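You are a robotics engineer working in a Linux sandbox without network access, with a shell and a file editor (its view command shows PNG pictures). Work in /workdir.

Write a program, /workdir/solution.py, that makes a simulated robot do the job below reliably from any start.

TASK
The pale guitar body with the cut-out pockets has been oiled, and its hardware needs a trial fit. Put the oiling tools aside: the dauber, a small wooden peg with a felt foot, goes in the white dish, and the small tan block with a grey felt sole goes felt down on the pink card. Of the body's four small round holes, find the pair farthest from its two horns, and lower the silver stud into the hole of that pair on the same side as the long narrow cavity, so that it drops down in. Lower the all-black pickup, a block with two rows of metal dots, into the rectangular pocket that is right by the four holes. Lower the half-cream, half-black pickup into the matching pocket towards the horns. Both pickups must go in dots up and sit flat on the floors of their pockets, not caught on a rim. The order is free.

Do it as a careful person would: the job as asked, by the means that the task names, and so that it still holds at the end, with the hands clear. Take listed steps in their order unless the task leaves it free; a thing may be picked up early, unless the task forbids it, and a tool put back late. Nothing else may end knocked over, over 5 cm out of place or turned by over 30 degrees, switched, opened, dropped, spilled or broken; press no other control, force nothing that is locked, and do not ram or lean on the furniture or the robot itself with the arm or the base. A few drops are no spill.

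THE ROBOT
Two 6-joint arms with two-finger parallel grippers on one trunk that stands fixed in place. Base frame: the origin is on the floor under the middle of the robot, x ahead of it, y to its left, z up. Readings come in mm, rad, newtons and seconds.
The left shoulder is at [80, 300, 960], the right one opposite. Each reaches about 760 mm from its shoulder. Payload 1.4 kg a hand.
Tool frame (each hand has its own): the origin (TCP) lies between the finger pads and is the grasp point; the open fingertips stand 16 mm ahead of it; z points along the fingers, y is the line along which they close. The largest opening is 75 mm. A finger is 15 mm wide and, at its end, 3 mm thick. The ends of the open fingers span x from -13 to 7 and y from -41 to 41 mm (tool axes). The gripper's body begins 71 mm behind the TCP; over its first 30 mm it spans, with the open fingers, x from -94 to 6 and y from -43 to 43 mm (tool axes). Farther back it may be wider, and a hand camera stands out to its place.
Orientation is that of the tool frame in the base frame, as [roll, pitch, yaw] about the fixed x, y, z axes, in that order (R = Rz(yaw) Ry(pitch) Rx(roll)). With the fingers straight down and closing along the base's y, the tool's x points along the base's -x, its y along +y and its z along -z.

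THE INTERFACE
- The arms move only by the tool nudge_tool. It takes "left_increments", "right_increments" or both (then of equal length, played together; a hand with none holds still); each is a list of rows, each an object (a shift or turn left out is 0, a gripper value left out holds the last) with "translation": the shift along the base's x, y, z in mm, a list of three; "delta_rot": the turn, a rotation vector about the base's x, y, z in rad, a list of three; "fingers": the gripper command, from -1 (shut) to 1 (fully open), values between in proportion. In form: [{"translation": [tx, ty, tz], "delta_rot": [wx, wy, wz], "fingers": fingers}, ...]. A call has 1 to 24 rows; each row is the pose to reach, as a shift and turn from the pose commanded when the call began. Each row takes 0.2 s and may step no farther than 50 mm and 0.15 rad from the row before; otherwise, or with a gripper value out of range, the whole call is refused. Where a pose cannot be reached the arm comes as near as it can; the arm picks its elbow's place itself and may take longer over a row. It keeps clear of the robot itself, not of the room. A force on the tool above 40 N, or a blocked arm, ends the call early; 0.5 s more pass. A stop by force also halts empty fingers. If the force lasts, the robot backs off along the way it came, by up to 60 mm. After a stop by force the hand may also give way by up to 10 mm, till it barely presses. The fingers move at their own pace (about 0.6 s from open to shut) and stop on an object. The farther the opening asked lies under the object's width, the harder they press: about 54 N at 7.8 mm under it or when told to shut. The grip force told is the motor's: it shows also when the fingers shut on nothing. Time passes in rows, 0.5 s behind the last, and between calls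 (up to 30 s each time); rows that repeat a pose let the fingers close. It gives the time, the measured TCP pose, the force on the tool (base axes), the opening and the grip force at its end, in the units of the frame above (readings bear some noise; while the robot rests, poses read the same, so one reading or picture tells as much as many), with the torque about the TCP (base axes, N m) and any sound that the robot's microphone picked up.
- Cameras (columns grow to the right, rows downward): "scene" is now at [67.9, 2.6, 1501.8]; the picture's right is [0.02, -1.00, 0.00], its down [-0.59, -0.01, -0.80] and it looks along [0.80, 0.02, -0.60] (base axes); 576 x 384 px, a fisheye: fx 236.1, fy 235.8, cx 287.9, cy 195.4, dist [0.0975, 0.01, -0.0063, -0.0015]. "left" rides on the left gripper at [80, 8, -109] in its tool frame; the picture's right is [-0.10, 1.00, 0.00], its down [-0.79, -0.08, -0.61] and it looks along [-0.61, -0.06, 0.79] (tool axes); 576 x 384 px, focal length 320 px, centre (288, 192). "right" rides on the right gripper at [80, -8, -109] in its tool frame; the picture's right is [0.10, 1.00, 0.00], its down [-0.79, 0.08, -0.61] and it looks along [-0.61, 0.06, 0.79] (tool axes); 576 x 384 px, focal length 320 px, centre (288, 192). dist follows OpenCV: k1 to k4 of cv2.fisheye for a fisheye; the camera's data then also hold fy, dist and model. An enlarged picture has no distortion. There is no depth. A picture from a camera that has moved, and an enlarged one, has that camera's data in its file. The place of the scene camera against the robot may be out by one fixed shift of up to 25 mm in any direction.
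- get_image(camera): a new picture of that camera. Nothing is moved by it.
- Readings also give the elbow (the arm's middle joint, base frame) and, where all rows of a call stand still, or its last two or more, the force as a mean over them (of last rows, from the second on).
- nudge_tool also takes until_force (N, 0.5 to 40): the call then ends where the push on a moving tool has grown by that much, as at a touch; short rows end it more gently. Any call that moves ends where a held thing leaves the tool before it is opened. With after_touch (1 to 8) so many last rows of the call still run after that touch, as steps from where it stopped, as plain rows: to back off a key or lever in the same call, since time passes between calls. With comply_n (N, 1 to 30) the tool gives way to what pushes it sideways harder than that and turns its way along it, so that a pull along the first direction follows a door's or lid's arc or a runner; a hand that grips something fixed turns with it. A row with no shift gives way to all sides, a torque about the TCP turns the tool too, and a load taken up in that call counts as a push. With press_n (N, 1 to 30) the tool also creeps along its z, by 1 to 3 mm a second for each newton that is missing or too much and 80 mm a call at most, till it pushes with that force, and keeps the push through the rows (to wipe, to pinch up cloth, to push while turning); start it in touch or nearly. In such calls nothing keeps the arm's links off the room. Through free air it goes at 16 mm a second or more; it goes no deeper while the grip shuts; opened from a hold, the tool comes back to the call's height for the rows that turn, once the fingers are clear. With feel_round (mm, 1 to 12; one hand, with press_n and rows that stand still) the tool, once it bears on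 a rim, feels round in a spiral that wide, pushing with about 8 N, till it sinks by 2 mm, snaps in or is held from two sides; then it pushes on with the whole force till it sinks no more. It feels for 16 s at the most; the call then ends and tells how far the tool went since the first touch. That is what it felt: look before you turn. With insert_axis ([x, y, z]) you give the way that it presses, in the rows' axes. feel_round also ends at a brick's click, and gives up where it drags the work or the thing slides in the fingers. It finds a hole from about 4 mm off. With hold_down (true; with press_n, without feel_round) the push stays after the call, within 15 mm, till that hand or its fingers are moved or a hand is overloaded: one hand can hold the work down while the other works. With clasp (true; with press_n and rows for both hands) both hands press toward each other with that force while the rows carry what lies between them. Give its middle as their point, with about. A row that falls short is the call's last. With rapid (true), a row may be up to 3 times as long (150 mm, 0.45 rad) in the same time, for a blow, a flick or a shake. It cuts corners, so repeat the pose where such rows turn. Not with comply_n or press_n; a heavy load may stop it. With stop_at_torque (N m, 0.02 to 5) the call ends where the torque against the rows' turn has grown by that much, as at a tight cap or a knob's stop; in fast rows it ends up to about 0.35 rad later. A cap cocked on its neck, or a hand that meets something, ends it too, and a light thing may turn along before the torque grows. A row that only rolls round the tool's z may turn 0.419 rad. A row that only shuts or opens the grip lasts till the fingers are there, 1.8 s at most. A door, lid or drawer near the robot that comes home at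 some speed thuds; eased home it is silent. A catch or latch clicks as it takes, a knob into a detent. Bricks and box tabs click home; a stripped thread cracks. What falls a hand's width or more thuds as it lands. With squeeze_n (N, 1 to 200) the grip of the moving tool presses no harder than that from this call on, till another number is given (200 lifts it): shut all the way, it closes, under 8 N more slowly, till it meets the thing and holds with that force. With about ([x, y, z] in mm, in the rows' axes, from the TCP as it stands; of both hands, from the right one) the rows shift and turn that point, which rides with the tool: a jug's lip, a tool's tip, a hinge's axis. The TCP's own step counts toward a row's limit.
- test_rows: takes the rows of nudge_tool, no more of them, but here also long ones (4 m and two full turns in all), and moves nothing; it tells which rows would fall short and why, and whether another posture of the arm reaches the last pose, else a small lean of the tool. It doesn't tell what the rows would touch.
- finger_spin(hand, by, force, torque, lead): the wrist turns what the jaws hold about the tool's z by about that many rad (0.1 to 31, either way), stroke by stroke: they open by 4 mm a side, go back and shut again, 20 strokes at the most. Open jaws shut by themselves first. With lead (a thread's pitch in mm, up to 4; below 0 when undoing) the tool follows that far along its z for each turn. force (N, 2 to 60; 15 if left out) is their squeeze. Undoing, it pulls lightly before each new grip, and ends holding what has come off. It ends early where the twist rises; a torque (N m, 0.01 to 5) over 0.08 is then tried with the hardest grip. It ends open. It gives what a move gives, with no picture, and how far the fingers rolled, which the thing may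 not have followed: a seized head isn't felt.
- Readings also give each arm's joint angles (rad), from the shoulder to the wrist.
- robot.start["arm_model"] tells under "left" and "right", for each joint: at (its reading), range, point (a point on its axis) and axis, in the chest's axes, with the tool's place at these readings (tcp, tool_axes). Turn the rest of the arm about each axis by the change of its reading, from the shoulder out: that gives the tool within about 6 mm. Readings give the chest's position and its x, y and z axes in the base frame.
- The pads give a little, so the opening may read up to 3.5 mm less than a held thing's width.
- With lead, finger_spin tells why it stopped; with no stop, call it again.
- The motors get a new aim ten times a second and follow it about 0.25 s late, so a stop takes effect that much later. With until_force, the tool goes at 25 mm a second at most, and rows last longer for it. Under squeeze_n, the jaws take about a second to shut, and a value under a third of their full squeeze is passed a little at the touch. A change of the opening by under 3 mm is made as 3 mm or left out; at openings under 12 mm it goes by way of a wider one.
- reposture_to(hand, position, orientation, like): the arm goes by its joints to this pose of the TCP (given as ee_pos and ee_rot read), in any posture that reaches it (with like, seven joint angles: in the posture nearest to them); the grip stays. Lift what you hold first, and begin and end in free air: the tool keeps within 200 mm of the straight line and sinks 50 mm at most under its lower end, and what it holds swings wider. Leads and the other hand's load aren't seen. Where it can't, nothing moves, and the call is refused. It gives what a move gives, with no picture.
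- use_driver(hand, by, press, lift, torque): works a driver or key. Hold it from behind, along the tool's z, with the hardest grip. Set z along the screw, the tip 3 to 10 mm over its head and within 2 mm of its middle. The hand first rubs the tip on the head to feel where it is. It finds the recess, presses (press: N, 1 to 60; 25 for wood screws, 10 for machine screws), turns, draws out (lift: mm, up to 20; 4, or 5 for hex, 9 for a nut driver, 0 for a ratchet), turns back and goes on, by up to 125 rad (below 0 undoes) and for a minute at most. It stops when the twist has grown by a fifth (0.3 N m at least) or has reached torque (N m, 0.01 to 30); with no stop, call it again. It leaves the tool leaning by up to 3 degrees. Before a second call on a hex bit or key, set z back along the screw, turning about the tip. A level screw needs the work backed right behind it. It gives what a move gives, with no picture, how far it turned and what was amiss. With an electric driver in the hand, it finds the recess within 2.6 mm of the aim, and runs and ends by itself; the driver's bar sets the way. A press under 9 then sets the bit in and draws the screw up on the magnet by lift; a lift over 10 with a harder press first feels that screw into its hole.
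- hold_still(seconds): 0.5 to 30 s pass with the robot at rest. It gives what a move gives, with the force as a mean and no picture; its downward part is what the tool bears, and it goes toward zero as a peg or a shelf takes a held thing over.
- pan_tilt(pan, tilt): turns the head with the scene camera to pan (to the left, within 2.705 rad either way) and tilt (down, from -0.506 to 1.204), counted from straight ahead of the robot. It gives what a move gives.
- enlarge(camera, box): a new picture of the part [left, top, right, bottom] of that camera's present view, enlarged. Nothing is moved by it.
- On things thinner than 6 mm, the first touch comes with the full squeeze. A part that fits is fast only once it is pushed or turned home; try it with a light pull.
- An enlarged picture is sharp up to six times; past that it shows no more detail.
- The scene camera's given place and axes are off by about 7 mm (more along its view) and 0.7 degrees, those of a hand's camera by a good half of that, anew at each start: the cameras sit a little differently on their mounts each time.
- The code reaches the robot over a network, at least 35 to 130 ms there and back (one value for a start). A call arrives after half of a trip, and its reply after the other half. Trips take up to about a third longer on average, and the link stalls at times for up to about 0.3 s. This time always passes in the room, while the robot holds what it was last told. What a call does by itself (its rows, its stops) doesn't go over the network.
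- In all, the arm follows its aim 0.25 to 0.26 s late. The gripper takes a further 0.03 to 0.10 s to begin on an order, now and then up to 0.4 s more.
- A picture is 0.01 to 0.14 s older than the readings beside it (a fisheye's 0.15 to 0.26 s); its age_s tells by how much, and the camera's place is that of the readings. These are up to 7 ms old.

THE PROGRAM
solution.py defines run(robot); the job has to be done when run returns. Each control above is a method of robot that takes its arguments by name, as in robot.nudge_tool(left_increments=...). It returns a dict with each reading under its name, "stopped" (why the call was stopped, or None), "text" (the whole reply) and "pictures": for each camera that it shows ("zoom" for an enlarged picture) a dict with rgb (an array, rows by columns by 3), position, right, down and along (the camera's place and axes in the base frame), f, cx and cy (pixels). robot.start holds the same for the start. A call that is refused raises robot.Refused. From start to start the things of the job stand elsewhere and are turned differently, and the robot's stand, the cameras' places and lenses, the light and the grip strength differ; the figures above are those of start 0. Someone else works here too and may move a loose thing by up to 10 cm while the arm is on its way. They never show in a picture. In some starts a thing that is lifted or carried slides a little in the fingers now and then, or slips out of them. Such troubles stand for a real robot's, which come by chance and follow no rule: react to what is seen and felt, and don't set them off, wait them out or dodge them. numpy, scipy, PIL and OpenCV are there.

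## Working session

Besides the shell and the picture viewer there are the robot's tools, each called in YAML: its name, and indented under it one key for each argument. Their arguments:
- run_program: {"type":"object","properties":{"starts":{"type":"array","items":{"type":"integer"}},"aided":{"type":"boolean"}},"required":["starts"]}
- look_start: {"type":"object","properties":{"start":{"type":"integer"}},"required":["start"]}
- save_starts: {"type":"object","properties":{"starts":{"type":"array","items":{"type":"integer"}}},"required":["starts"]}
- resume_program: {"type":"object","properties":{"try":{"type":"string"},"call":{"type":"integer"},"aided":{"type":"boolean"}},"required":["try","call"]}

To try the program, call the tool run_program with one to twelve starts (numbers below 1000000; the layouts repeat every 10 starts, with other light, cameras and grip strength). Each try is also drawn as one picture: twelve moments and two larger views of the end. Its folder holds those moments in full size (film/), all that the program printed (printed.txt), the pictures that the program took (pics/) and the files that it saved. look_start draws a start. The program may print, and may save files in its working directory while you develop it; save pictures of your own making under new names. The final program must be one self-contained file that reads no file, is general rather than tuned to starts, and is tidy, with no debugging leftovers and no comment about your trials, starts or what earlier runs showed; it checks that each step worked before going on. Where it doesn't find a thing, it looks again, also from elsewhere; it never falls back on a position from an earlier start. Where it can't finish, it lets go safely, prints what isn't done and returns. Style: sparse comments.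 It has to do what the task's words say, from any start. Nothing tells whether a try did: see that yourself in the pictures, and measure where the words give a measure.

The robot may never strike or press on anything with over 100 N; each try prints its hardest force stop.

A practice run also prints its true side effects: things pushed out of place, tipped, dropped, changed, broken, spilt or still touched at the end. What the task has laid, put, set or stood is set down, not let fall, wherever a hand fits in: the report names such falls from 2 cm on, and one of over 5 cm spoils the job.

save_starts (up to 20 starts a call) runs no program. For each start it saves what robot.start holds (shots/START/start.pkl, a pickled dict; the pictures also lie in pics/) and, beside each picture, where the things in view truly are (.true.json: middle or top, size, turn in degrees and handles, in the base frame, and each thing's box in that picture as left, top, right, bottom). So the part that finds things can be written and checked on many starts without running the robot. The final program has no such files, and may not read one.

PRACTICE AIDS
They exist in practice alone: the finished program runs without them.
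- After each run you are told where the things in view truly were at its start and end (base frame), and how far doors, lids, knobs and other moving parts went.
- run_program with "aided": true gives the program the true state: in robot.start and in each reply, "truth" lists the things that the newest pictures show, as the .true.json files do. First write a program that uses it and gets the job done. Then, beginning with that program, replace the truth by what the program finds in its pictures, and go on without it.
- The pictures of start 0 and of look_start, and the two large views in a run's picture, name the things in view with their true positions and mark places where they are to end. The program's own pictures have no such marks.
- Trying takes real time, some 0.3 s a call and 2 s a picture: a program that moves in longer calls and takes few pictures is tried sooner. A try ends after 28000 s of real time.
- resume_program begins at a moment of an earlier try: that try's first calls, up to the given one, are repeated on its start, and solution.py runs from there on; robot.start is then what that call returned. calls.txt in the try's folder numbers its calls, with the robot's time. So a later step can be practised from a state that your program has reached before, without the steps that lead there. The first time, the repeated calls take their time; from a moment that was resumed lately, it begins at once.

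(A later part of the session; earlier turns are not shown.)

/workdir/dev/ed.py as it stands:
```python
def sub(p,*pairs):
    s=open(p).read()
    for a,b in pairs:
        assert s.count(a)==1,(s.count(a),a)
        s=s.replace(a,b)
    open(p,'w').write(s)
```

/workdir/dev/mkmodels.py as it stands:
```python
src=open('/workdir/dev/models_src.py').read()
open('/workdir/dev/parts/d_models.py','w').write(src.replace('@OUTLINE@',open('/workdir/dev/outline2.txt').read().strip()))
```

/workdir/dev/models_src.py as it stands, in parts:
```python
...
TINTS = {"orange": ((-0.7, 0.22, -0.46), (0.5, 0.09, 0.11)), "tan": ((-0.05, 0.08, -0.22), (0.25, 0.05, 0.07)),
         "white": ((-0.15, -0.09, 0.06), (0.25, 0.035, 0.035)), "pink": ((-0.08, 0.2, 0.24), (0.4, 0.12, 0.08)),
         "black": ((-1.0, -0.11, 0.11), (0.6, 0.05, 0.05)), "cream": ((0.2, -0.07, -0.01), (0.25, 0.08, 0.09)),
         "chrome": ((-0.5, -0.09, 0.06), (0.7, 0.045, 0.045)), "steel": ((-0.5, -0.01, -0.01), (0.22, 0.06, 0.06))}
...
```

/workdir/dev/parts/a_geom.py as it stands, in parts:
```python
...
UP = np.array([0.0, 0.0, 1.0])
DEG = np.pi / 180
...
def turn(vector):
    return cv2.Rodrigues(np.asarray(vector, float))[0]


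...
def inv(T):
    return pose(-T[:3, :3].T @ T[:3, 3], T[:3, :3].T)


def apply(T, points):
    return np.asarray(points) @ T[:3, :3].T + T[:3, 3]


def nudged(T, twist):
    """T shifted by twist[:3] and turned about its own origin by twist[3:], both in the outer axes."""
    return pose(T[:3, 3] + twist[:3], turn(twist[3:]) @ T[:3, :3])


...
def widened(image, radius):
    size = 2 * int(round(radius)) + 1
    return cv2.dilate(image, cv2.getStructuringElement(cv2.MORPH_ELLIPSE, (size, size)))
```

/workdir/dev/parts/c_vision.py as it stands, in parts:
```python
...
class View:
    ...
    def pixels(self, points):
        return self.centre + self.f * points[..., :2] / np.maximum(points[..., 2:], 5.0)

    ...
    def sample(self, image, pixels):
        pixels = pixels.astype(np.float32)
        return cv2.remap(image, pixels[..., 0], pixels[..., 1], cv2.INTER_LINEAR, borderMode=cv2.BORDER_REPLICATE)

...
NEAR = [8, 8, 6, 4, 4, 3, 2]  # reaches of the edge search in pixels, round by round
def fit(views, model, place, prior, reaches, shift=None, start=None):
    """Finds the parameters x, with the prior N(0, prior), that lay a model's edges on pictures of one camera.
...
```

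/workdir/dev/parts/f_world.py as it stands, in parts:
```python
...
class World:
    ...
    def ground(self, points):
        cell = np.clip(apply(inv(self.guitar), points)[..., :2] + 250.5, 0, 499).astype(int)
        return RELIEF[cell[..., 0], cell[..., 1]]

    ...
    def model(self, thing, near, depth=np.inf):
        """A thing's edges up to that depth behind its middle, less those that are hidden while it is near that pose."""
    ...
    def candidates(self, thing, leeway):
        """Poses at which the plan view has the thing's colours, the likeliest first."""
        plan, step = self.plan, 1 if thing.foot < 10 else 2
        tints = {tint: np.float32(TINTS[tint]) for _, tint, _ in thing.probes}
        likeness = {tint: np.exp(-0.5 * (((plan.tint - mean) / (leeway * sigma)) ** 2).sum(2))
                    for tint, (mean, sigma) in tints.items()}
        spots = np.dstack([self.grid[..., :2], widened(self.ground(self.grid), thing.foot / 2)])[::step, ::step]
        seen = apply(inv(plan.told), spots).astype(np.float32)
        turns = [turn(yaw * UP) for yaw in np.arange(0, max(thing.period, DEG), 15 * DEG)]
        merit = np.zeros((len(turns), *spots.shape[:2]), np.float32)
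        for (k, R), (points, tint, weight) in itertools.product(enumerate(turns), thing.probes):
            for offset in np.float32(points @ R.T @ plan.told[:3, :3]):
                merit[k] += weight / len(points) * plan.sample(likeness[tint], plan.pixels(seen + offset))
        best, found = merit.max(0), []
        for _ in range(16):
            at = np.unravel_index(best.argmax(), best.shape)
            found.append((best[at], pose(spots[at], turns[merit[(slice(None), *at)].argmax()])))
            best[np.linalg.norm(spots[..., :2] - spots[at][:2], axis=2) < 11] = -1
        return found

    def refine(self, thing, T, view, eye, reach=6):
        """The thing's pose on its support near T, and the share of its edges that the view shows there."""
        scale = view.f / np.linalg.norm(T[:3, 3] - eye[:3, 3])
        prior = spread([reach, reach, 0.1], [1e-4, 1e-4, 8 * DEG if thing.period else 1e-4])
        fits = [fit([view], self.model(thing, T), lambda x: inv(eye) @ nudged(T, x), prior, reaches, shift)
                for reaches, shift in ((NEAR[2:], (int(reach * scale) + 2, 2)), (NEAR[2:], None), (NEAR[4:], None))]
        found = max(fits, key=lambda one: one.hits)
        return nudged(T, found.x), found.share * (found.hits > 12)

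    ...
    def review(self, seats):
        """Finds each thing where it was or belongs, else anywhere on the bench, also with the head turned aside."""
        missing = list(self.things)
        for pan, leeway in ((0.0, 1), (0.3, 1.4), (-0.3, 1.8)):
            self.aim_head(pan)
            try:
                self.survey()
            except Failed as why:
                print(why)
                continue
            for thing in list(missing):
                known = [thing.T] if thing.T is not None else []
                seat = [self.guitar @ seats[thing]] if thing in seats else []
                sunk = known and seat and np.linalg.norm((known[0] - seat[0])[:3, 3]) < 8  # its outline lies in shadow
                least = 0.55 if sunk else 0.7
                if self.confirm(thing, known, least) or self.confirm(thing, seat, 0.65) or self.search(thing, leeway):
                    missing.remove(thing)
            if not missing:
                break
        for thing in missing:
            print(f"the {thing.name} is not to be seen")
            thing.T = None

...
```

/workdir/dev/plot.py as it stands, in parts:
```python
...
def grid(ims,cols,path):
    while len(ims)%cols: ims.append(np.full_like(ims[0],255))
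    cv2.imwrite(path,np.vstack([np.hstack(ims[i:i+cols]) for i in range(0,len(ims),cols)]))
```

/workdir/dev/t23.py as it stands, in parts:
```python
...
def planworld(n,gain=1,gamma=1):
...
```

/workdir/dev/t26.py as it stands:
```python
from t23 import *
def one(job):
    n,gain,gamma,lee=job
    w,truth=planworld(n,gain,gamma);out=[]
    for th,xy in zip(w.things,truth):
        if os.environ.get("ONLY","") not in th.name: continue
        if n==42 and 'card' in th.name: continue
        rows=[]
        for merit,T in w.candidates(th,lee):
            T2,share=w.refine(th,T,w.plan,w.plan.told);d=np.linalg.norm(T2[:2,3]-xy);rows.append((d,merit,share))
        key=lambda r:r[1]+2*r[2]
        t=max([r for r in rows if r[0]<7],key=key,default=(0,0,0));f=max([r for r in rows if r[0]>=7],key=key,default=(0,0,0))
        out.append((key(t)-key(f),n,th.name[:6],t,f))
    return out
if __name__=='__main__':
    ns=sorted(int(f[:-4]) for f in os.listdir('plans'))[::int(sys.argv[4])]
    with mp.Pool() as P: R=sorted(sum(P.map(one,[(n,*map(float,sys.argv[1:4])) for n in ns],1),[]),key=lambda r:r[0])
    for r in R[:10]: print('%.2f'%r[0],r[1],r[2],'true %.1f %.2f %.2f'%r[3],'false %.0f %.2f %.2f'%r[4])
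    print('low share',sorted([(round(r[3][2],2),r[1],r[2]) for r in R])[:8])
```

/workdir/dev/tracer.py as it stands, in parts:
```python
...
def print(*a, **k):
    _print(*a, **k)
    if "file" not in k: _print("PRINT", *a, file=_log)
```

View /workdir/m.png

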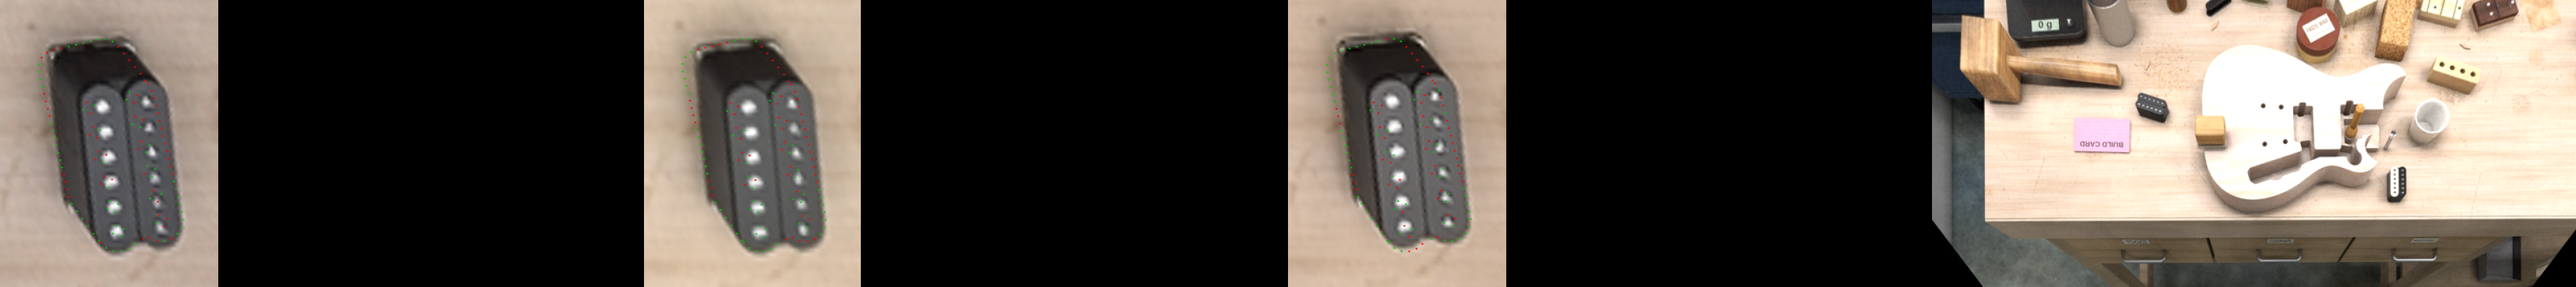

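```bash
cd /workdir/dev; python3 - <<'E'
from t23 import *
v=[]
for f in os.listdir('plans'):
    w,_=planworld(int(f[:-4]));v.append(np.median(w.plan.rgb[140:420:4,140:-140:4],(0,1)))
v=np.array(v);print(np.sort(v.max(1)));print(np.sort(np.log(v[:,0]/v[:,1])));print(np.sort(np.log(v[:,2]/v[:,1])))
E
ls ../shots | wc -l
```

```text
[169. 171. 176. 177. 177. 178. 178. 178. 180. 182. 183. 187. 187. 191. 191. 193. 193. 193. 195. 196. 197. 198. 198. 199. 200. 200. 201. 203. 203. 207. 211. 211. 216. 216. 218. 218. 219. 221. 229.
 229. 230. 242.]
[0.03 0.03 0.04 0.05 0.06 0.06 0.06 0.07 0.07 0.07 0.07 0.08 0.08 0.08 0.09 0.09 0.09 0.09 0.09 0.09 0.09 0.09 0.1  0.1  0.1  0.1  0.11 0.11 0.11 0.11 0.11 0.11 0.12 0.12 0.12 0.13 0.13 0.14 0.14
 0.15 0.15 0.16]
[-0.14 -0.13 -0.13 -0.13 -0.13 -0.12 -0.12 -0.12 -0.11 -0.11 -0.11 -0.1  -0.1  -0.1  -0.1  -0.1  -0.1  -0.1  -0.09 -0.09 -0.09 -0.09 -0.09 -0.08 -0.08 -0.08 -0.08 -0.08 -0.08 -0.07 -0.06 -0.06 -0.05
 -0.05 -0.05 -0.04 -0.04 -0.04 -0.03 -0.02 -0.02 -0.  ]
20
```

```bash
cd /workdir/dev; python3 - <<'E'
from ed import sub
sub('models_src.py',('"cream": ((0.2, -0.07, -0.01), (0.25, 0.08, 0.09))','"cream": ((0.2, -0.06, 0.01), (0.22, 0.12, 0.14))'),
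('"black": ((-1.0, -0.11, 0.11), (0.6, 0.05, 0.05))','"black": ((-1.15, -0.09, 0.11), (0.7, 0.06, 0.06))'))
sub('parts/f_world.py',('''        fits = [fit([view], self.model(thing, T), lambda x: inv(eye) @ nudged(T, x), prior, reaches, shift)
                for reaches, shift in ((NEAR[2:], (int(reach * scale) + 2, 2)), (NEAR[2:], None), (NEAR[4:], None))]
''','''        problem = [view], self.model(thing, T), lambda x: inv(eye) @ nudged(T, x), prior
        fits = [fit(*problem, NEAR[4:])]
        fits += [fit(*problem, NEAR[2:], (int(reach * scale) + 2, 2), np.r_[np.zeros(5), yaw * DEG])
                 for yaw in ((0, 6, -6) if thing.period else (0,))]
'''))
E
python3 mkmodels.py; export ONLY=pickup; time python3 t26.py 1 1 1 1; python3 t26.py 1.2 1 1 3;  python3 t26.py 1.2 1 1.4 3; ONLY=block python3 t26.py 1 1 1 1 | tail -4
```

```text
0.44 46 cream  true 1.0 0.67 0.87 false 9 0.46 0.75
0.50 37 cream  true 0.5 0.80 0.85 false 9 0.58 0.72
0.51 44 cream  true 0.8 0.82 0.88 false 9 0.54 0.76
0.51 45 black  true 1.4 0.54 0.94 false 8 0.31 0.80
0.53 54 cream  true 1.7 0.77 0.89 false 8 0.57 0.72
0.54 39 cream  true 0.6 0.80 0.86 false 9 0.56 0.71
0.56 23 cream  true 1.6 0.80 0.86 false 8 0.58 0.69
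0.56 55 cream  true 1.0 0.80 0.80 false 9 0.55 0.65
0.56 31 cream  true 0.9 0.80 0.83 false 9 0.54 0.67
0.57 52 cream  true 0.4 0.84 0.86 false 10 0.57 0.72
low share [(0.8, 55, 'cream '), (0.82, 23, 'black '), (0.83, 31, 'cream '), (0.83, 56, 'black '), (0.85, 37, 'cream '), (0.85, 50, 'cream '), (0.85, 53, 'black '), (0.85, 56, 'cream ')]
-1.00 40 black  true 0.0 0.00 0.00 false 261 0.28 0.36
-0.92 64 black  true 0.0 0.00 0.00 false 465 0.28 0.32
0.50 37 cream  true 0.5 0.75 0.85 false 9 0.52 0.72
0.51 55 cream  true 1.0 0.79 0.80 false 9 0.54 0.67
0.52 31 cream  true 0.9 0.75 0.85 false 9 0.51 0.70
0.58 58 cream  true 0.9 0.70 0.89 false 9 0.52 0.70
0.63 64 cream  true 1.5 0.30 0.86 false 565 0.36 0.52
0.66 49 cream  true 3.5 0.82 0.90 false 13 0.47 0.75
0.72 43 cream  true 1.0 0.82 0.87 false 9 0.65 0.59
0.73 34 cream  true 2.2 0.50 0.93 false 9 0.42 0.60
low share [(0, 40, 'black '), (0, 64, 'black '), (0.8, 55, 'cream '), (0.85, 31, 'cream '), (0.85, 37, 'cream '), (0.86, 64, 'cream '), (0.87, 20, 'cream '), (0.87, 26, 'black ')]
-1.39 46 cream  true 0.0 0.00 0.00 false 578 0.56 0.41
-1.36 40 cream  true 0.0 0.00 0.00 false 402 0.46 0.45
-1.09 64 cream  true 0.0 0.00 0.00 false 405 0.36 0.37
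-0.96 64 black  true 0.0 0.00 0.00 false 462 0.34 0.31
0.59 58 cream  true 0.9 0.61 0.89 false 9 0.40 0.70
0.61 55 black  true 1.9 0.55 0.95 false 11 0.30 0.77
0.69 43 cream  true 1.0 0.64 0.87 false 9 0.51 0.59
0.77 55 cream  true 1.0 0.69 0.85 false 11 0.46 0.58
0.84 34 cream  true 2.2 0.38 0.93 false 403 0.40 0.50
0.87 61 cream  true 1.6 0.74 0.98 false 11 0.42 0.71
low share [(0, 40, 'cream '), (0, 46, 'cream '), (0, 64, 'black '), (0, 64, 'cream '), (0.85, 31, 'cream '), (0.85, 37, 'cream '), (0.85, 55, 'cream '), (0.87, 20, 'cream ')]
0.73 35 felt b true 1.2 0.97 0.78 false 517 0.63 0.59
0.74 34 felt b true 2.4 0.95 0.86 false 470 0.73 0.60
0.76 36 felt b true 0.7 0.97 0.78 false 469 0.69 0.54
low share [(0.65, 56, 'felt b'), (0.72, 66, 'felt b'), (0.77, 30, 'felt b'), (0.77, 64, 'felt b'), (0.78, 26, 'felt b'), (0.78, 35, 'felt b'), (0.78, 36, 'felt b'), (0.8, 62, 'felt b')]
real	1m57.096s
user	3m47.612s
sys	0m0.634s
```

```bash
cd /workdir/dev; python3 - <<'E'
from ed import sub
s=open('parts/f_world.py').read()
a=s.index('        tints = {tint: np.float32');b=s.index('        best, found = merit.max(0), []')
s=s[:a]+'''        spots = np.dstack([self.grid[..., :2], widened(self.ground(self.grid), thing.foot / 2)])[::step, ::step]
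        seen = apply(inv(plan.told), spots).astype(np.float32)
        turns = [turn(yaw * UP) for yaw in np.arange(0, max(thing.period, DEG), 15 * DEG)]
        merit = np.zeros((len(turns), *spots.shape[:2]), np.float32)
        for points, tint, weight in thing.probes:
            mean, sigma = np.float32(TINTS[tint])
            likeness = np.exp(-0.5 * (((plan.tint - mean) / sigma) ** 2).sum(2) / (leeway if weight > 0 else 1))
            for k, R in enumerate(turns):
                for offset in np.float32(points @ R.T @ plan.told[:3, :3]):
                    merit[k] += weight / len(points) * plan.sample(likeness, plan.pixels(seen + offset))
'''+s[b:]
open('parts/f_world.py','w').write(s)
sub('parts/f_world.py',("((0.0, 1), (0.3, 1.4), (-0.3, 1.8))","((0.0, 1), (0.3, 2), (-0.3, 4))"))
E
python3 t26.py 1.2 1 2 3;  python3 t26.py 1.2 1 4 3; python3 t26.py 1 1 4 4;  python3 t26.py 0.75 1.2 1 4
```

```text
-1.47 64 stud true 0.0 0.00 0.00 false 607 0.50 0.48
-1.14 64 white  true 0.0 0.00 0.00 false 337 0.43 0.36
-1.12 64 black  true 0.0 0.00 0.00 false 465 0.48 0.32
-1.05 40 white  true 0.0 0.00 0.00 false 288 0.35 0.35
0.25 31 dauber true 0.9 0.92 0.82 false 19 0.97 0.67
0.39 40 dauber true 1.9 0.78 0.85 false 20 0.79 0.66
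0.39 43 dauber true 1.5 0.94 0.90 false 19 0.97 0.68
0.46 64 felt b true 1.5 0.77 0.81 false 489 0.71 0.60
0.51 37 cream  true 0.5 0.82 0.85 false 9 0.59 0.72
0.51 55 cream  true 1.0 0.87 0.80 false 9 0.62 0.67
low share [(0, 40, 'white '), (0, 64, 'black '), (0, 64, 'stud'), (0, 64, 'white '), (0.8, 26, 'felt b'), (0.8, 55, 'cream '), (0.81, 64, 'felt b'), (0.82, 31, 'dauber')]
-1.32 64 white  true 0.0 0.00 0.00 false 337 0.60 0.36
-1.28 64 black  true 0.0 0.00 0.00 false 465 0.63 0.32
0.27 31 dauber true 0.9 0.96 0.82 false 19 0.98 0.67
0.41 40 dauber true 2.2 0.82 0.89 false 20 0.89 0.66
0.41 43 dauber true 1.5 0.97 0.90 false 19 0.99 0.68
0.47 64 felt b true 1.5 0.87 0.81 false 509 0.81 0.60
0.47 31 stud true 0.7 0.87 0.97 false 77 0.68 0.83
0.49 52 black  true 1.2 0.86 0.88 false 10 0.58 0.78
0.54 34 stud true 1.6 0.84 0.97 false 78 0.68 0.78
0.54 46 stud true 0.7 0.85 0.94 false 76 0.67 0.76
low share [(0, 64, 'black '), (0, 64, 'white '), (0.8, 26, 'felt b'), (0.8, 55, 'cream '), (0.81, 64, 'felt b'), (0.82, 31, 'dauber'), (0.85, 31, 'cream '), (0.85, 37, 'cream ')]
0.34 65 dauber true 1.5 0.98 0.84 false 19 0.98 0.67
0.41 33 felt b true 3.5 0.98 0.87 false 516 0.79 0.77
0.47 45 black  true 1.4 0.79 0.94 false 8 0.61 0.80
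0.53 33 dauber true 2.3 0.95 0.97 false 20 0.98 0.69
0.54 65 black  true 1.6 0.81 0.94 false 11 0.61 0.77
0.56 49 dauber true 2.3 0.97 0.88 false 9 0.98 0.59
0.60 28 dauber true 0.9 0.91 0.83 false 19 0.98 0.49
0.61 49 stud true 2.7 0.88 0.97 false 214 0.69 0.76
0.63 28 felt b true 1.0 0.99 0.93 false 515 0.78 0.72
0.68 65 stud true 0.6 0.88 0.97 false 213 0.70 0.72
low share [(0.83, 28, 'dauber'), (0.84, 41, 'dauber'), (0.84, 65, 'dauber'), (0.85, 37, 'cream '), (0.85, 53, 'black '), (0.85, 57, 'cream '), (0.86, 65, 'cream '), (0.87, 20, 'cream ')]
-2.58 49 pink c true 0.0 0.00 0.00 false 7 0.58 1.00
-0.32 33 felt b true 3.5 0.69 0.46 false 516 0.48 0.73
0.40 53 dauber true 1.1 0.81 0.93 false 19 0.92 0.68
0.46 65 dauber true 1.3 0.82 0.88 false 19 0.83 0.64
0.51 28 felt b true 1.0 0.74 0.84 false 515 0.47 0.72
0.52 45 black  true 1.4 0.51 0.94 false 8 0.32 0.78
0.55 37 cream  true 0.5 0.79 0.85 false 9 0.54 0.71
0.58 28 cream  true 1.2 0.77 0.85 false 9 0.50 0.69
0.60 20 dauber true 1.2 0.89 0.94 false 20 0.88 0.65
0.61 33 stud true 2.8 0.67 0.94 false 79 0.39 0.78
low share [(0, 49, 'pink c'), (0.46, 33, 'felt b'), (0.84, 28, 'felt b'), (0.85, 28, 'cream '), (0.85, 37, 'cream '), (0.85, 53, 'black '), (0.85, 53, 'cream '), (0.85, 57, 'cream ')]
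```

```bash
cd /workdir; awk '/choose stud/{c++} c==1' runs/041_start62/trace.txt | grep -E "LOOK|PRESS|HOVER|choose" | cut -c1-150 | head -50
```

```text
choose stud ('right', '0.1 0.1', '[ -27.3 -193.9   -4.4] head 5.4 tilt 40.0 roll -0.0', '[-51.7  81.3  37.6] head 33.3 tilt 40.0 roll -0.0', False)
LOOK stud along -4.06 across -2.24 over 13.00 rot [-1.5 -0.  -0.4] elev 27 slide [-0.7 -0.   1.5  0.8 -0.  -0.5]
LOOK stud along -1.40 across 0.66 over 7.65 rot [-0.6  0.   0. ] elev 27 slide [-0.7 -0.1  1.5  0.8 -0.  -0.4]
LOOK stud along -0.79 across 0.36 over 0.70 rot [-0.6 -0.   0.1] elev 27 slide [-0.3 -0.1  0.9  0.8 -0.  -0.5]
HOVER True 
PRESS [8 3] F [0.5, 0.9, -1.3]  
LOOK stud along 0.09 across -0.12 over 1.50 rot [-0.3  0.1  0.3] elev 26 slide [-0.9 -0.   1.6  0.8 -0.  -0.5]
LOOK stud along 4.00 across -0.21 over 9.86 rot [ 0.1 -0.3  0.3] elev 26 slide [-1.  -0.   1.8  0.8 -0.  -0.4]
LOOK stud along 1.21 across 0.10 over 0.40 rot [-0.1  0.1  0.3] elev 26 slide [-0.9 -0.   1.7  0.8 -0.  -0.5]
HOVER True 
PRESS [8 3] F [7.0, 5.6, 2.1]  
LOOK stud along 4.60 across -0.40 over 6.71 rot [ 0.4 -0.9  0.2] elev 25 slide [-1.   0.   1.8  0.8 -0.  -0.5]
LOOK stud along 8.48 across -1.67 over 6.87 rot [ 0.4 -0.9  0.2] elev 25 slide [-1.1 -0.   1.8  0.8 -0.  -0.4]
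LOOK stud along 3.91 across -1.68 over -0.56 rot [ 0.5 -0.9  0.2] elev 25 slide [-0.9 -0.   1.6  0.8 -0.  -0.5]
LOOK stud along -0.42 across -0.31 over 0.74 rot [ 0.1 -0.9 -0. ] elev 25 slide [-0.7 -0.   1.3  0.8 -0.  -0.5]
HOVER True 
PRESS [8 3] F [-6.1, -4.0, -3.9]  
LOOK stud along -3.10 across 1.70 over 2.41 rot [ 0.3 -0.6  0.3] elev 25 slide [-0.9  0.   1.7  0.7 -0.  -0.4]
LOOK stud along -1.25 across 2.90 over 7.33 rot [ 0.5 -0.8  0.2] elev 25 slide [-1.  -0.   1.8  0.7 -0.  -0.4]
LOOK stud along 0.32 across 2.29 over 4.93 rot [ 0.4 -0.7  0.2] elev 25 slide [-0.9 -0.   1.7  0.7 -0.  -0.4]
LOOK stud along -0.20 across 0.24 over 4.75 rot [ 0.4 -0.7  0. ] elev 25 slide [-0.8 -0.1  1.5  0.6 -0.  -0.4]
HOVER True 
PRESS [8 3] F [2.8, 2.7, 0.0]  
LOOK stud along 0.69 across -1.80 over 0.30 rot [ 0.6 -1.   0.1] elev 25 slide [-0.2 -0.1  0.8  0.6 -0.  -0.4]
LOOK stud along 5.14 across -0.94 over 7.92 rot [ 0.6 -1.   0.1] elev 25 slide [-0.4 -0.1  1.   0.6 -0.  -0.3]
LOOK stud along 1.73 across -0.92 over 0.41 rot [ 0.5 -0.8  0.1] elev 25 slide [-0.1 -0.1  0.6  0.6 -0.  -0.4]
LOOK stud along -0.83 across -0.74 over 0.48 rot [ 0.5 -0.8  0.1] elev 25 slide [-0.1 -0.1  0.6  0.6 -0.  -0.3]
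LOOK stud along -1.55 across 0.47 over 4.80 rot [ 0.6 -1.  -0.1] elev 25 slide [-0.1 -0.1  0.7  0.6 -0.4 -0.3]
LOOK stud along 0.11 across 0.20 over 2.56 rot [-0.1 -0.1  0.1] elev 27 slide [-0.1 -0.1  0.7  0.5 -0.3 -0.3]
HOVER True 
PRESS [8 3] F [-0.3, 0.5, -0.3]  
LOOK stud along -0.12 across -0.87 over 0.42 rot [ 0.3 -0.2  0.2] elev 26 slide [-0.1 -0.1  0.6  0.5 -0.4 -0.3]
LOOK stud along 0.58 across -2.10 over 8.40 rot [0.1 0.  0.2] elev 27 slide [-0.1 -0.1  0.7  0.5 -0.4 -0.3]
LOOK stud along 0.04 across -1.32 over 0.56 rot [-0.3  0.6 -0.1] elev 27 slide [-0.1 -0.1  0.7  0.5 -0.  -0.3]
LOOK stud along -1.47 across -1.04 over 1.64 rot [-0.3  0.7 -0.1] elev 27 slide [-0.1 -0.1  0.6  0.5 -0.2 -0.3]
LOOK stud along -0.53 across 0.96 over 2.41 rot [-0.5  0.5 -0.3] elev 27 slide [-0.1 -0.1  0.7  0.5 -0.2 -0.3]
LOOK stud along -0.13 across 0.46 over 2.92 rot [-0.4  0.4 -0.2] elev 27 slide [-0.1 -0.1  0.7  0.5 -0.3 -0.3]
HOVER True 
PRESS [8 3] F [-7.5, -5.1, -5.0]  
LOOK stud along 3.77 across 0.89 over 2.15 rot [-0.1  0.2  0. ] elev 27 slide [-0.1 -0.1  0.7  0.5 -0.  -0.3]
```

```bash
cd /workdir/dev; ls; wc -l parts/*.py; cat build.sh
```

```text
__pycache__
ba0.pkl
ba1.pkl
ba2.pkl
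ba_guitar.py
ba_guitar2.py
build.sh
cams.pkl
ed.py
ex.py
exp1.py
exp10.py
exp11.py
exp12.py
exp13.py
exp14.py
exp15.py
exp16.py
exp17.py
exp2.py
exp3.py
exp4.py
exp5.py
exp6.py
exp7.py
exp8.py
exp9.py
expc.py
eyes.pkl
finger_ba.py
fr1.py
fr2.py
fr3.py
fr4.pkl
fr4.py
fr5.py
fr6.py
h1.pkl
h2.pkl
h3.pkl
h4.pkl
h5.pkl
h6.pkl
kin0.py
last_solution.py
lib.py
mkmodels.py
mkplans.py
models_src.py
mont.py
norm_guitar.py
outline.txt
outline2.txt
parts
parts_old_1
parts_old_2
parts_old_3
parts_old_4
parts_old_5
plans
plot.py
reg.py
show.py
summ.py
t1.py
t10.py
t11.py
t12.py
t13.py
t14.py
t15.py
t16.py
t17.py
t18.py
t19.py
t2.py
t20.py
t21.py
t22.py
t23.py
t24.py
t25.py
t26.py
t27.py
t3.py
t4.py
t5.py
t6.py
t7.py
t8.py
t9.py
tracer.py
truth.pkl
vis0.py
  124 parts/a_geom.py
  196 parts/c_vision.py
  129 parts/d_models.py
  258 parts/e_arm.py
  323 parts/f_world.py
  399 parts/g_job.py
 1429 total
#!/bin/bash
cd /workdir/dev; python3 mkmodels.py
if [ "$1" = final ]; then cat parts/*.py > ../solution.py; else cat parts/*.py tracer.py > ../solution.py; fi
python3 -m pyflakes ../solution.py 2>/dev/null; python3 -c "import ast;ast.parse(open('../solution.py').read())"
```

```bash
cd /workdir/dev; cat parts/e_arm.py
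```

```text
# ---------------------------------------------------------------- the arms

PAD = np.array([-1.5, 0, 7.0])  # the middle of the pads' ends, where things are taken


def finger_edges(gap):
    points, directions = [], []
    for side in (1, -1):
        line = FINGER * [1, side, 1] + [0, side * gap / 2, 0]
        for a, b, count in zip(line, line[1:], (12, 12, 2, 5, 12)):
            points.append(np.linspace(a + 0.15 * (b - a), b - 0.15 * (b - a), count))
            directions.append(np.tile(-side * unit(b - a), (count, 1)))
    points = np.vstack(points)
    return points, np.vstack(directions), np.tile(LIGHTER, (len(points), 1)).astype(float)


def hand_solids(gap):
    """The fingers and the gripper's body as convex solids in the tool's frame."""
    tip = np.vstack([FINGER[1:], [[-6, 2.8, 15.6], [-27, 6, -12], [6, 0, -12]]])
    root = np.vstack([FINGER[[0, 1, 5]], [[6, 0, -12], [6, 0, -71], [6, 25, -71], [-60, 0, -71], [-60, 25, -71]]])
    fingers = [part * [1, side, 1] + [0, side * gap / 2, 0] for side in (1, -1) for part in (tip, root)]
    return fingers + [box((-94, 6), (-43, 43), (-101, -71))]


class Arm:
    """One arm. The world's frame is the one the head camera sees; the arm learns how its readings differ from it."""

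    UPPER, FORE, WRIST = 264.0, 252.2, 74.0
    WRIST_CENTRE = np.array([-43.6, 0, -166.5])
    # Errors: the base's twist, joints two to five, droop with reach, the tool's twist, and a twist that holds nearby.
    PRIOR = spread([15, 15, 4], np.array([0.3, 0.3, 1.0]) * DEG, np.array([0.4, 0.5, 2, 1.8, 0.2]) * DEG,
                   [3] * 3, np.array([1.5, 1.5, 3.5]) * DEG, [2] * 3, [0.3 * DEG] * 3)
    BANDS = np.array([5, 10, 7, 6, 5, 4.5]) / 1000  # how far each joint trails its aim through friction and play
    PLAY = 0.0025  # the first joint's share of that which its reading does not show
    STIFFNESS = np.array([80, 80, 80, 10, 10, 10]) * 1000.0  # of the joints' drives, N mm per rad
    FLEX = 0.45  # mm per N by which the readings sink under a push while the tool stands still

    def __init__(self, robot, side):
        self.robot, self.side, self.state = robot, side, robot.start
        self.sign = 1 if side == "left" else -1
        self.shoulder = np.array([60.0, 300.0 * self.sign, 960.0])
        self.lens = View(robot.start["pictures"][side])
        self.told_mount = self.mount = inv(self.reading) @ self.lens.told
        self.error, self.cov = np.zeros(len(self.PRIOR)), self.PRIOR.copy()
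        self.last_look = self.reading
        self.slack, self.play = np.zeros(6), 0.0
        self.calibrated = False
        self.held = self.hold = self.first_hold = self.origin = None

    @property
    def reading(self):
        axes = Rotation.from_euler("xyz", self.state[self.side + "_ee_rot"]).as_matrix()
        return pose(self.state[self.side + "_ee_pos"], axes)

    @property
    def gap(self):
        return self.state[self.side + "_finger_gap"]

    @property
    def swing(self):
        """The first joint's turn to the left; the two arms count it in mirrored ways."""
        return -self.sign * self.state[self.side + "_joint angles"][0]

    @property
    def tool(self):
        return self.corrected(self.reading)

    def azimuth(self, point):
        return bearing(point[:2] - self.shoulder[:2])

    def posture(self, reading):
        """Places and axes of the joints, and how much room the tightest of them has left (rad)."""
        centre = apply(reading, self.WRIST_CENTRE)
        azimuth = self.azimuth(centre)
        out, across = np.array([np.cos(azimuth), np.sin(azimuth), 0]), np.array([-np.sin(azimuth), np.cos(azimuth), 0])
        fingers = reading[:3, 2]
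        link = unit(fingers - (fingers @ across) * across)
        shoulder, wrist = self.shoulder + 20 * out, centre - self.WRIST * link
        span = np.linalg.norm(wrist - shoulder)
        straight = (span ** 2 - self.UPPER ** 2 - self.FORE ** 2) / (2 * self.UPPER * self.FORE)
        bend = np.arccos(np.clip(straight, -1, 1))
        slant = np.arctan2((wrist - shoulder) @ out, wrist[2] - shoulder[2])
        upper = slant - bend * self.FORE / (self.UPPER + self.FORE)
        elbow = shoulder + self.UPPER * (np.sin(upper) * out + np.cos(upper) * UP)
        pitch = wrap(np.arctan2(link @ out, link[2]) - upper - bend) - 0.24
        hinge = np.cross(across, link)
        roll = np.arctan2(hinge @ reading[:3, 1], hinge @ reading[:3, 0])
        room = min(bend - 0.25 - 5 * max(straight - 1, 0), 2.7 - bend, 4 * (1.51 - abs(pitch)), 2.0 - abs(roll),
                   1.35 - abs(np.arcsin(fingers @ across)), 2 * (upper + 0.6))
        return [(shoulder - 20 * out, UP), (shoulder, across), (elbow, across), (wrist, across), (centre, hinge),
                (centre, fingers)], room

    def screws(self, reading):
        """The tool's twist for a unit turn of each joint, a row to the joint."""
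        joints, _ = self.posture(reading)
        return np.array([np.r_[np.cross(axis, reading[:3, 3] - point), axis] for point, axis in joints])

    def nearness(self, reading):
        twist = twist_between(self.last_look, reading)
        return np.exp(-(np.linalg.norm(twist[:3]) + 150 * np.linalg.norm(twist[3:])) / 250)

    def arrive(self, reading):
        """Lets the error that held near the last look fade on the way to this one."""
        fade = np.r_[np.ones(17), np.full(6, min(self.nearness(reading), 0.99))]
        self.error = fade * self.error
        self.cov = np.outer(fade, fade) * self.cov + (1 - fade ** 2) * self.PRIOR
        if self.nearness(reading) < 0.999:
            loose = self.screws(reading) * np.array([[1.2], [0.3], [0.3], [0.5], [2.5], [2.5]]) / 1000
            self.cov[17:, 17:] += loose.T @ loose
        self.last_look = reading

    def corrector(self, reading):
        """The tool's pose in the world at this reading, as a function of the errors."""
        screws, near = self.screws(reading), self.nearness(reading)
        droop = screws[1] * (np.linalg.norm(reading[:2, 3] - self.shoulder[:2]) - 500) / 100

        def corrected(error):
            base = nudged(pose(self.shoulder), error[:6]) @ pose(-self.shoulder)
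            twist = np.r_[self.play, error[6:10], 0] @ screws + error[10] * droop + near * error[17:]
            return base @ nudged(reading, twist) @ pose(error[11:14], error[14:17])
        return corrected

    def corrected(self, reading):
        return self.corrector(reading)(self.error)

    def reading_for(self, T):
        reading = T
        for _ in range(3):
            reading = reading @ inv(self.corrected(reading)) @ T
        return reading

    def room(self, T):
        base = nudged(pose(self.shoulder), self.error[:6]) @ pose(-self.shoulder)
        return self.posture(inv(base) @ T @ inv(pose(self.error[11:14], self.error[14:17])))[1]

    def eased(self, T):
        """T with the fingers tilted outward as far as it takes to be in reach."""
        azimuth = self.azimuth(T[:3, 3])
        tilts = [nudged(T, np.r_[0, 0, 0, np.sin(azimuth), -np.cos(azimuth), 0] * k * DEG) for k in range(25)]
        return max(tilts, key=lambda tilted: min(self.room(tilted), 0.2))

    def above(self, T, height):
        """T raised and drawn back along the fingers' heading, which keeps it in reach."""
        return self.eased(pose(T[:3, 3] + height * (UP - 0.6 * T[:3, 2] * [1, 1, 0]), T[:3, :3]))

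    def body(self, gap):
        """Points on the fingers, the gripper and the camera, in the tool's frame."""
        camera = apply(self.mount, box((-13, 0, 13), (-13, 13), (-28, -14, 0)))
        lines = [FINGER * [1, side, 1] + [0, side * gap / 2, 0] for side in (1, -1)]
        lines += [box([6], [side * gap / 2], (15, -71)) for side in (1, -1)]
        return np.vstack([camera, *hand_solids(gap), *(along(line, 5)[0] for line in lines)])

    def command(self, start, aims, gap=None):
        twists = [twist_between(start, aim) for aim in aims]
        rows = [{"translation": twist[:3].tolist(), "delta_rot": twist[3:].tolist()} for twist in twists]
        if gap is not None:
            rows = [dict(row, fingers=float(np.clip(gap / 37.5 - 1, -1, 1))) for row in rows]
        try:
            self.state = self.robot.nudge_tool(**{self.side + "_increments": rows})
        except self.robot.Refused as why:
            raise Failed(f"a move of the {self.side} arm was refused: {why}")

    def aims(self, poses):
        """What to command for these readings so that each joint's slack is taken up on the way, and the slack then."""
        slack, aims = self.slack, []
        taken_up = slack @ self.screws(self.reading)
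        for before, T in zip([self.reading] + poses, poses):
            screws = self.screws(T)
            limit = np.maximum(self.BANDS, np.abs(slack))
            turns = np.linalg.lstsq(screws.T, twist_between(before, T), rcond=1e-6)[0]
            slack = np.clip(slack + 4 * turns, -limit, limit)
            aims.append(nudged(T, slack @ screws - taken_up))
        return aims, slack

    def send(self, poses, gap=None):
        """Goes through these readings in one call, and learns from where it ends how much slack is taken up."""
        aims, slack = self.aims(poses)
        screws = self.screws(poses[-1])
        swing = self.swing
        self.command(self.reading, aims, gap)
        play = np.clip(self.play + swing - self.swing, -self.PLAY, self.PLAY)
        miss = twist_between(poses[-1], self.reading) + (play - self.play) * screws[0]
        doubt = spread(0.5 * self.BANDS) @ screws
        slack = slack - 0.7 * doubt @ np.linalg.solve(screws.T @ doubt + spread([0.7] * 3, [0.002] * 3), miss)
        self.slack, self.play = np.clip(slack, -1.2 * self.BANDS, 1.2 * self.BANDS), play
        if self.state["stopped"]:
            raise Failed(f"the {self.side} arm was stopped: {self.state['stopped']}")

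    def loaded(self, reading, force):
        """The aim at which the soft joints push straight down with this force while the tool stays at the reading."""
        aim, pads = reading, apply(reading, PAD)
        for (point, axis), stiffness in zip(self.posture(reading)[0][::-1], self.STIFFNESS[::-1]):
            aim = pose(point, axis * (axis @ np.cross(pads - point, -force * UP)) / stiffness) @ pose(-point) @ aim
        return aim

    def press(self, force, sink, approach=()):
        """Pushes straight down on what may give way by about that far, and eases off again where it got to.

        The approach, pairs of a reading and a force, is played first.
        """
        start, light = approach[-1] if approach else (self.reading, 0)
        ramp = np.minimum(np.arange(1, 12) / 8, 1)
        poses, forces = zip(*approach, *((raised(start, -s * sink), light + s * (force - light)) for s in ramp))
        aims, self.slack = self.aims(list(poses))
        lead = twist_between(poses[-1], aims[-1])
        aims = [self.reading, *map(self.loaded, aims, forces)]
        for first in range(1, len(aims), 24):
            self.command(aims[first - 1], aims[first:first + 24])
            if self.state["stopped"]:  # a stop takes the push off by itself
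                self.slack = np.zeros(6)
                return
        rest = nudged(raised(start, min(self.reading[2, 3] - start[2, 3] + self.FLEX * force, 0)), lead)
        self.command(aims[-1], [self.loaded(rest, s * force) for s in np.linspace(1, 0, 7)[1:]])

    def path(self, start, goal, step):
        """Readings between two, along an arc round the shoulder."""
        swing = wrap(self.azimuth(goal[:3, 3]) - self.azimuth(start[:3, 3]))

        def swung(T, angle):
            return pose(self.shoulder, angle * UP) @ pose(-self.shoulder) @ T
        twist = twist_between(start, swung(goal, -swing))
        radius = max(np.linalg.norm(T[:2, 3] - self.shoulder[:2]) for T in (start, goal))
        length = np.hypot(np.linalg.norm(twist[:3]), radius * swing)
        count = int(max(length / step, (np.linalg.norm(twist[3:]) + abs(swing)) / 0.085, 3)) + 1
        return [swung(nudged(start, s * twist), s * swing) for s in np.arange(1, count + 1) / count]

    def travel(self, *goals, step=22, gap=None):
        poses = [self.reading]
        for goal in goals:
            poses += self.path(poses[-1], goal, step)
        for first in range(1, len(poses), 24):
            shift = twist_between(poses[first - 1], self.reading)
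            self.send([nudged(T, shift) for T in poses[first:first + 24]], gap)

    def move(self, *goals, **options):
        self.travel(*map(self.reading_for, goals), **options)

    def settle(self, goal, across=1.0, height=1.5, angle=0.8 * DEG, tries=5):
        for left in range(tries, -1, -1):
            miss = twist_between(self.tool, goal)
            there = np.linalg.norm(miss[:2]) < across and abs(miss[2]) < height and np.linalg.norm(miss[3:]) < angle
            if there or not left:
                return there
            self.move(nudged(self.tool, 0.8 * miss), step=8)

    def set_gap(self, gap):
        self.send([self.reading] * 2, gap)

    def check_grip(self):
        self.state = self.robot.hold_still(seconds=1.0)
        if self.held and self.gap < 2.5:
            print(f"the {self.held.name} slipped out of the fingers")
            self.held.T = self.held = None

    def park(self):
        self.travel(pose((300, 560 * self.sign, 1100), hand_axes(48 * DEG * self.sign, 35 * DEG)))
```

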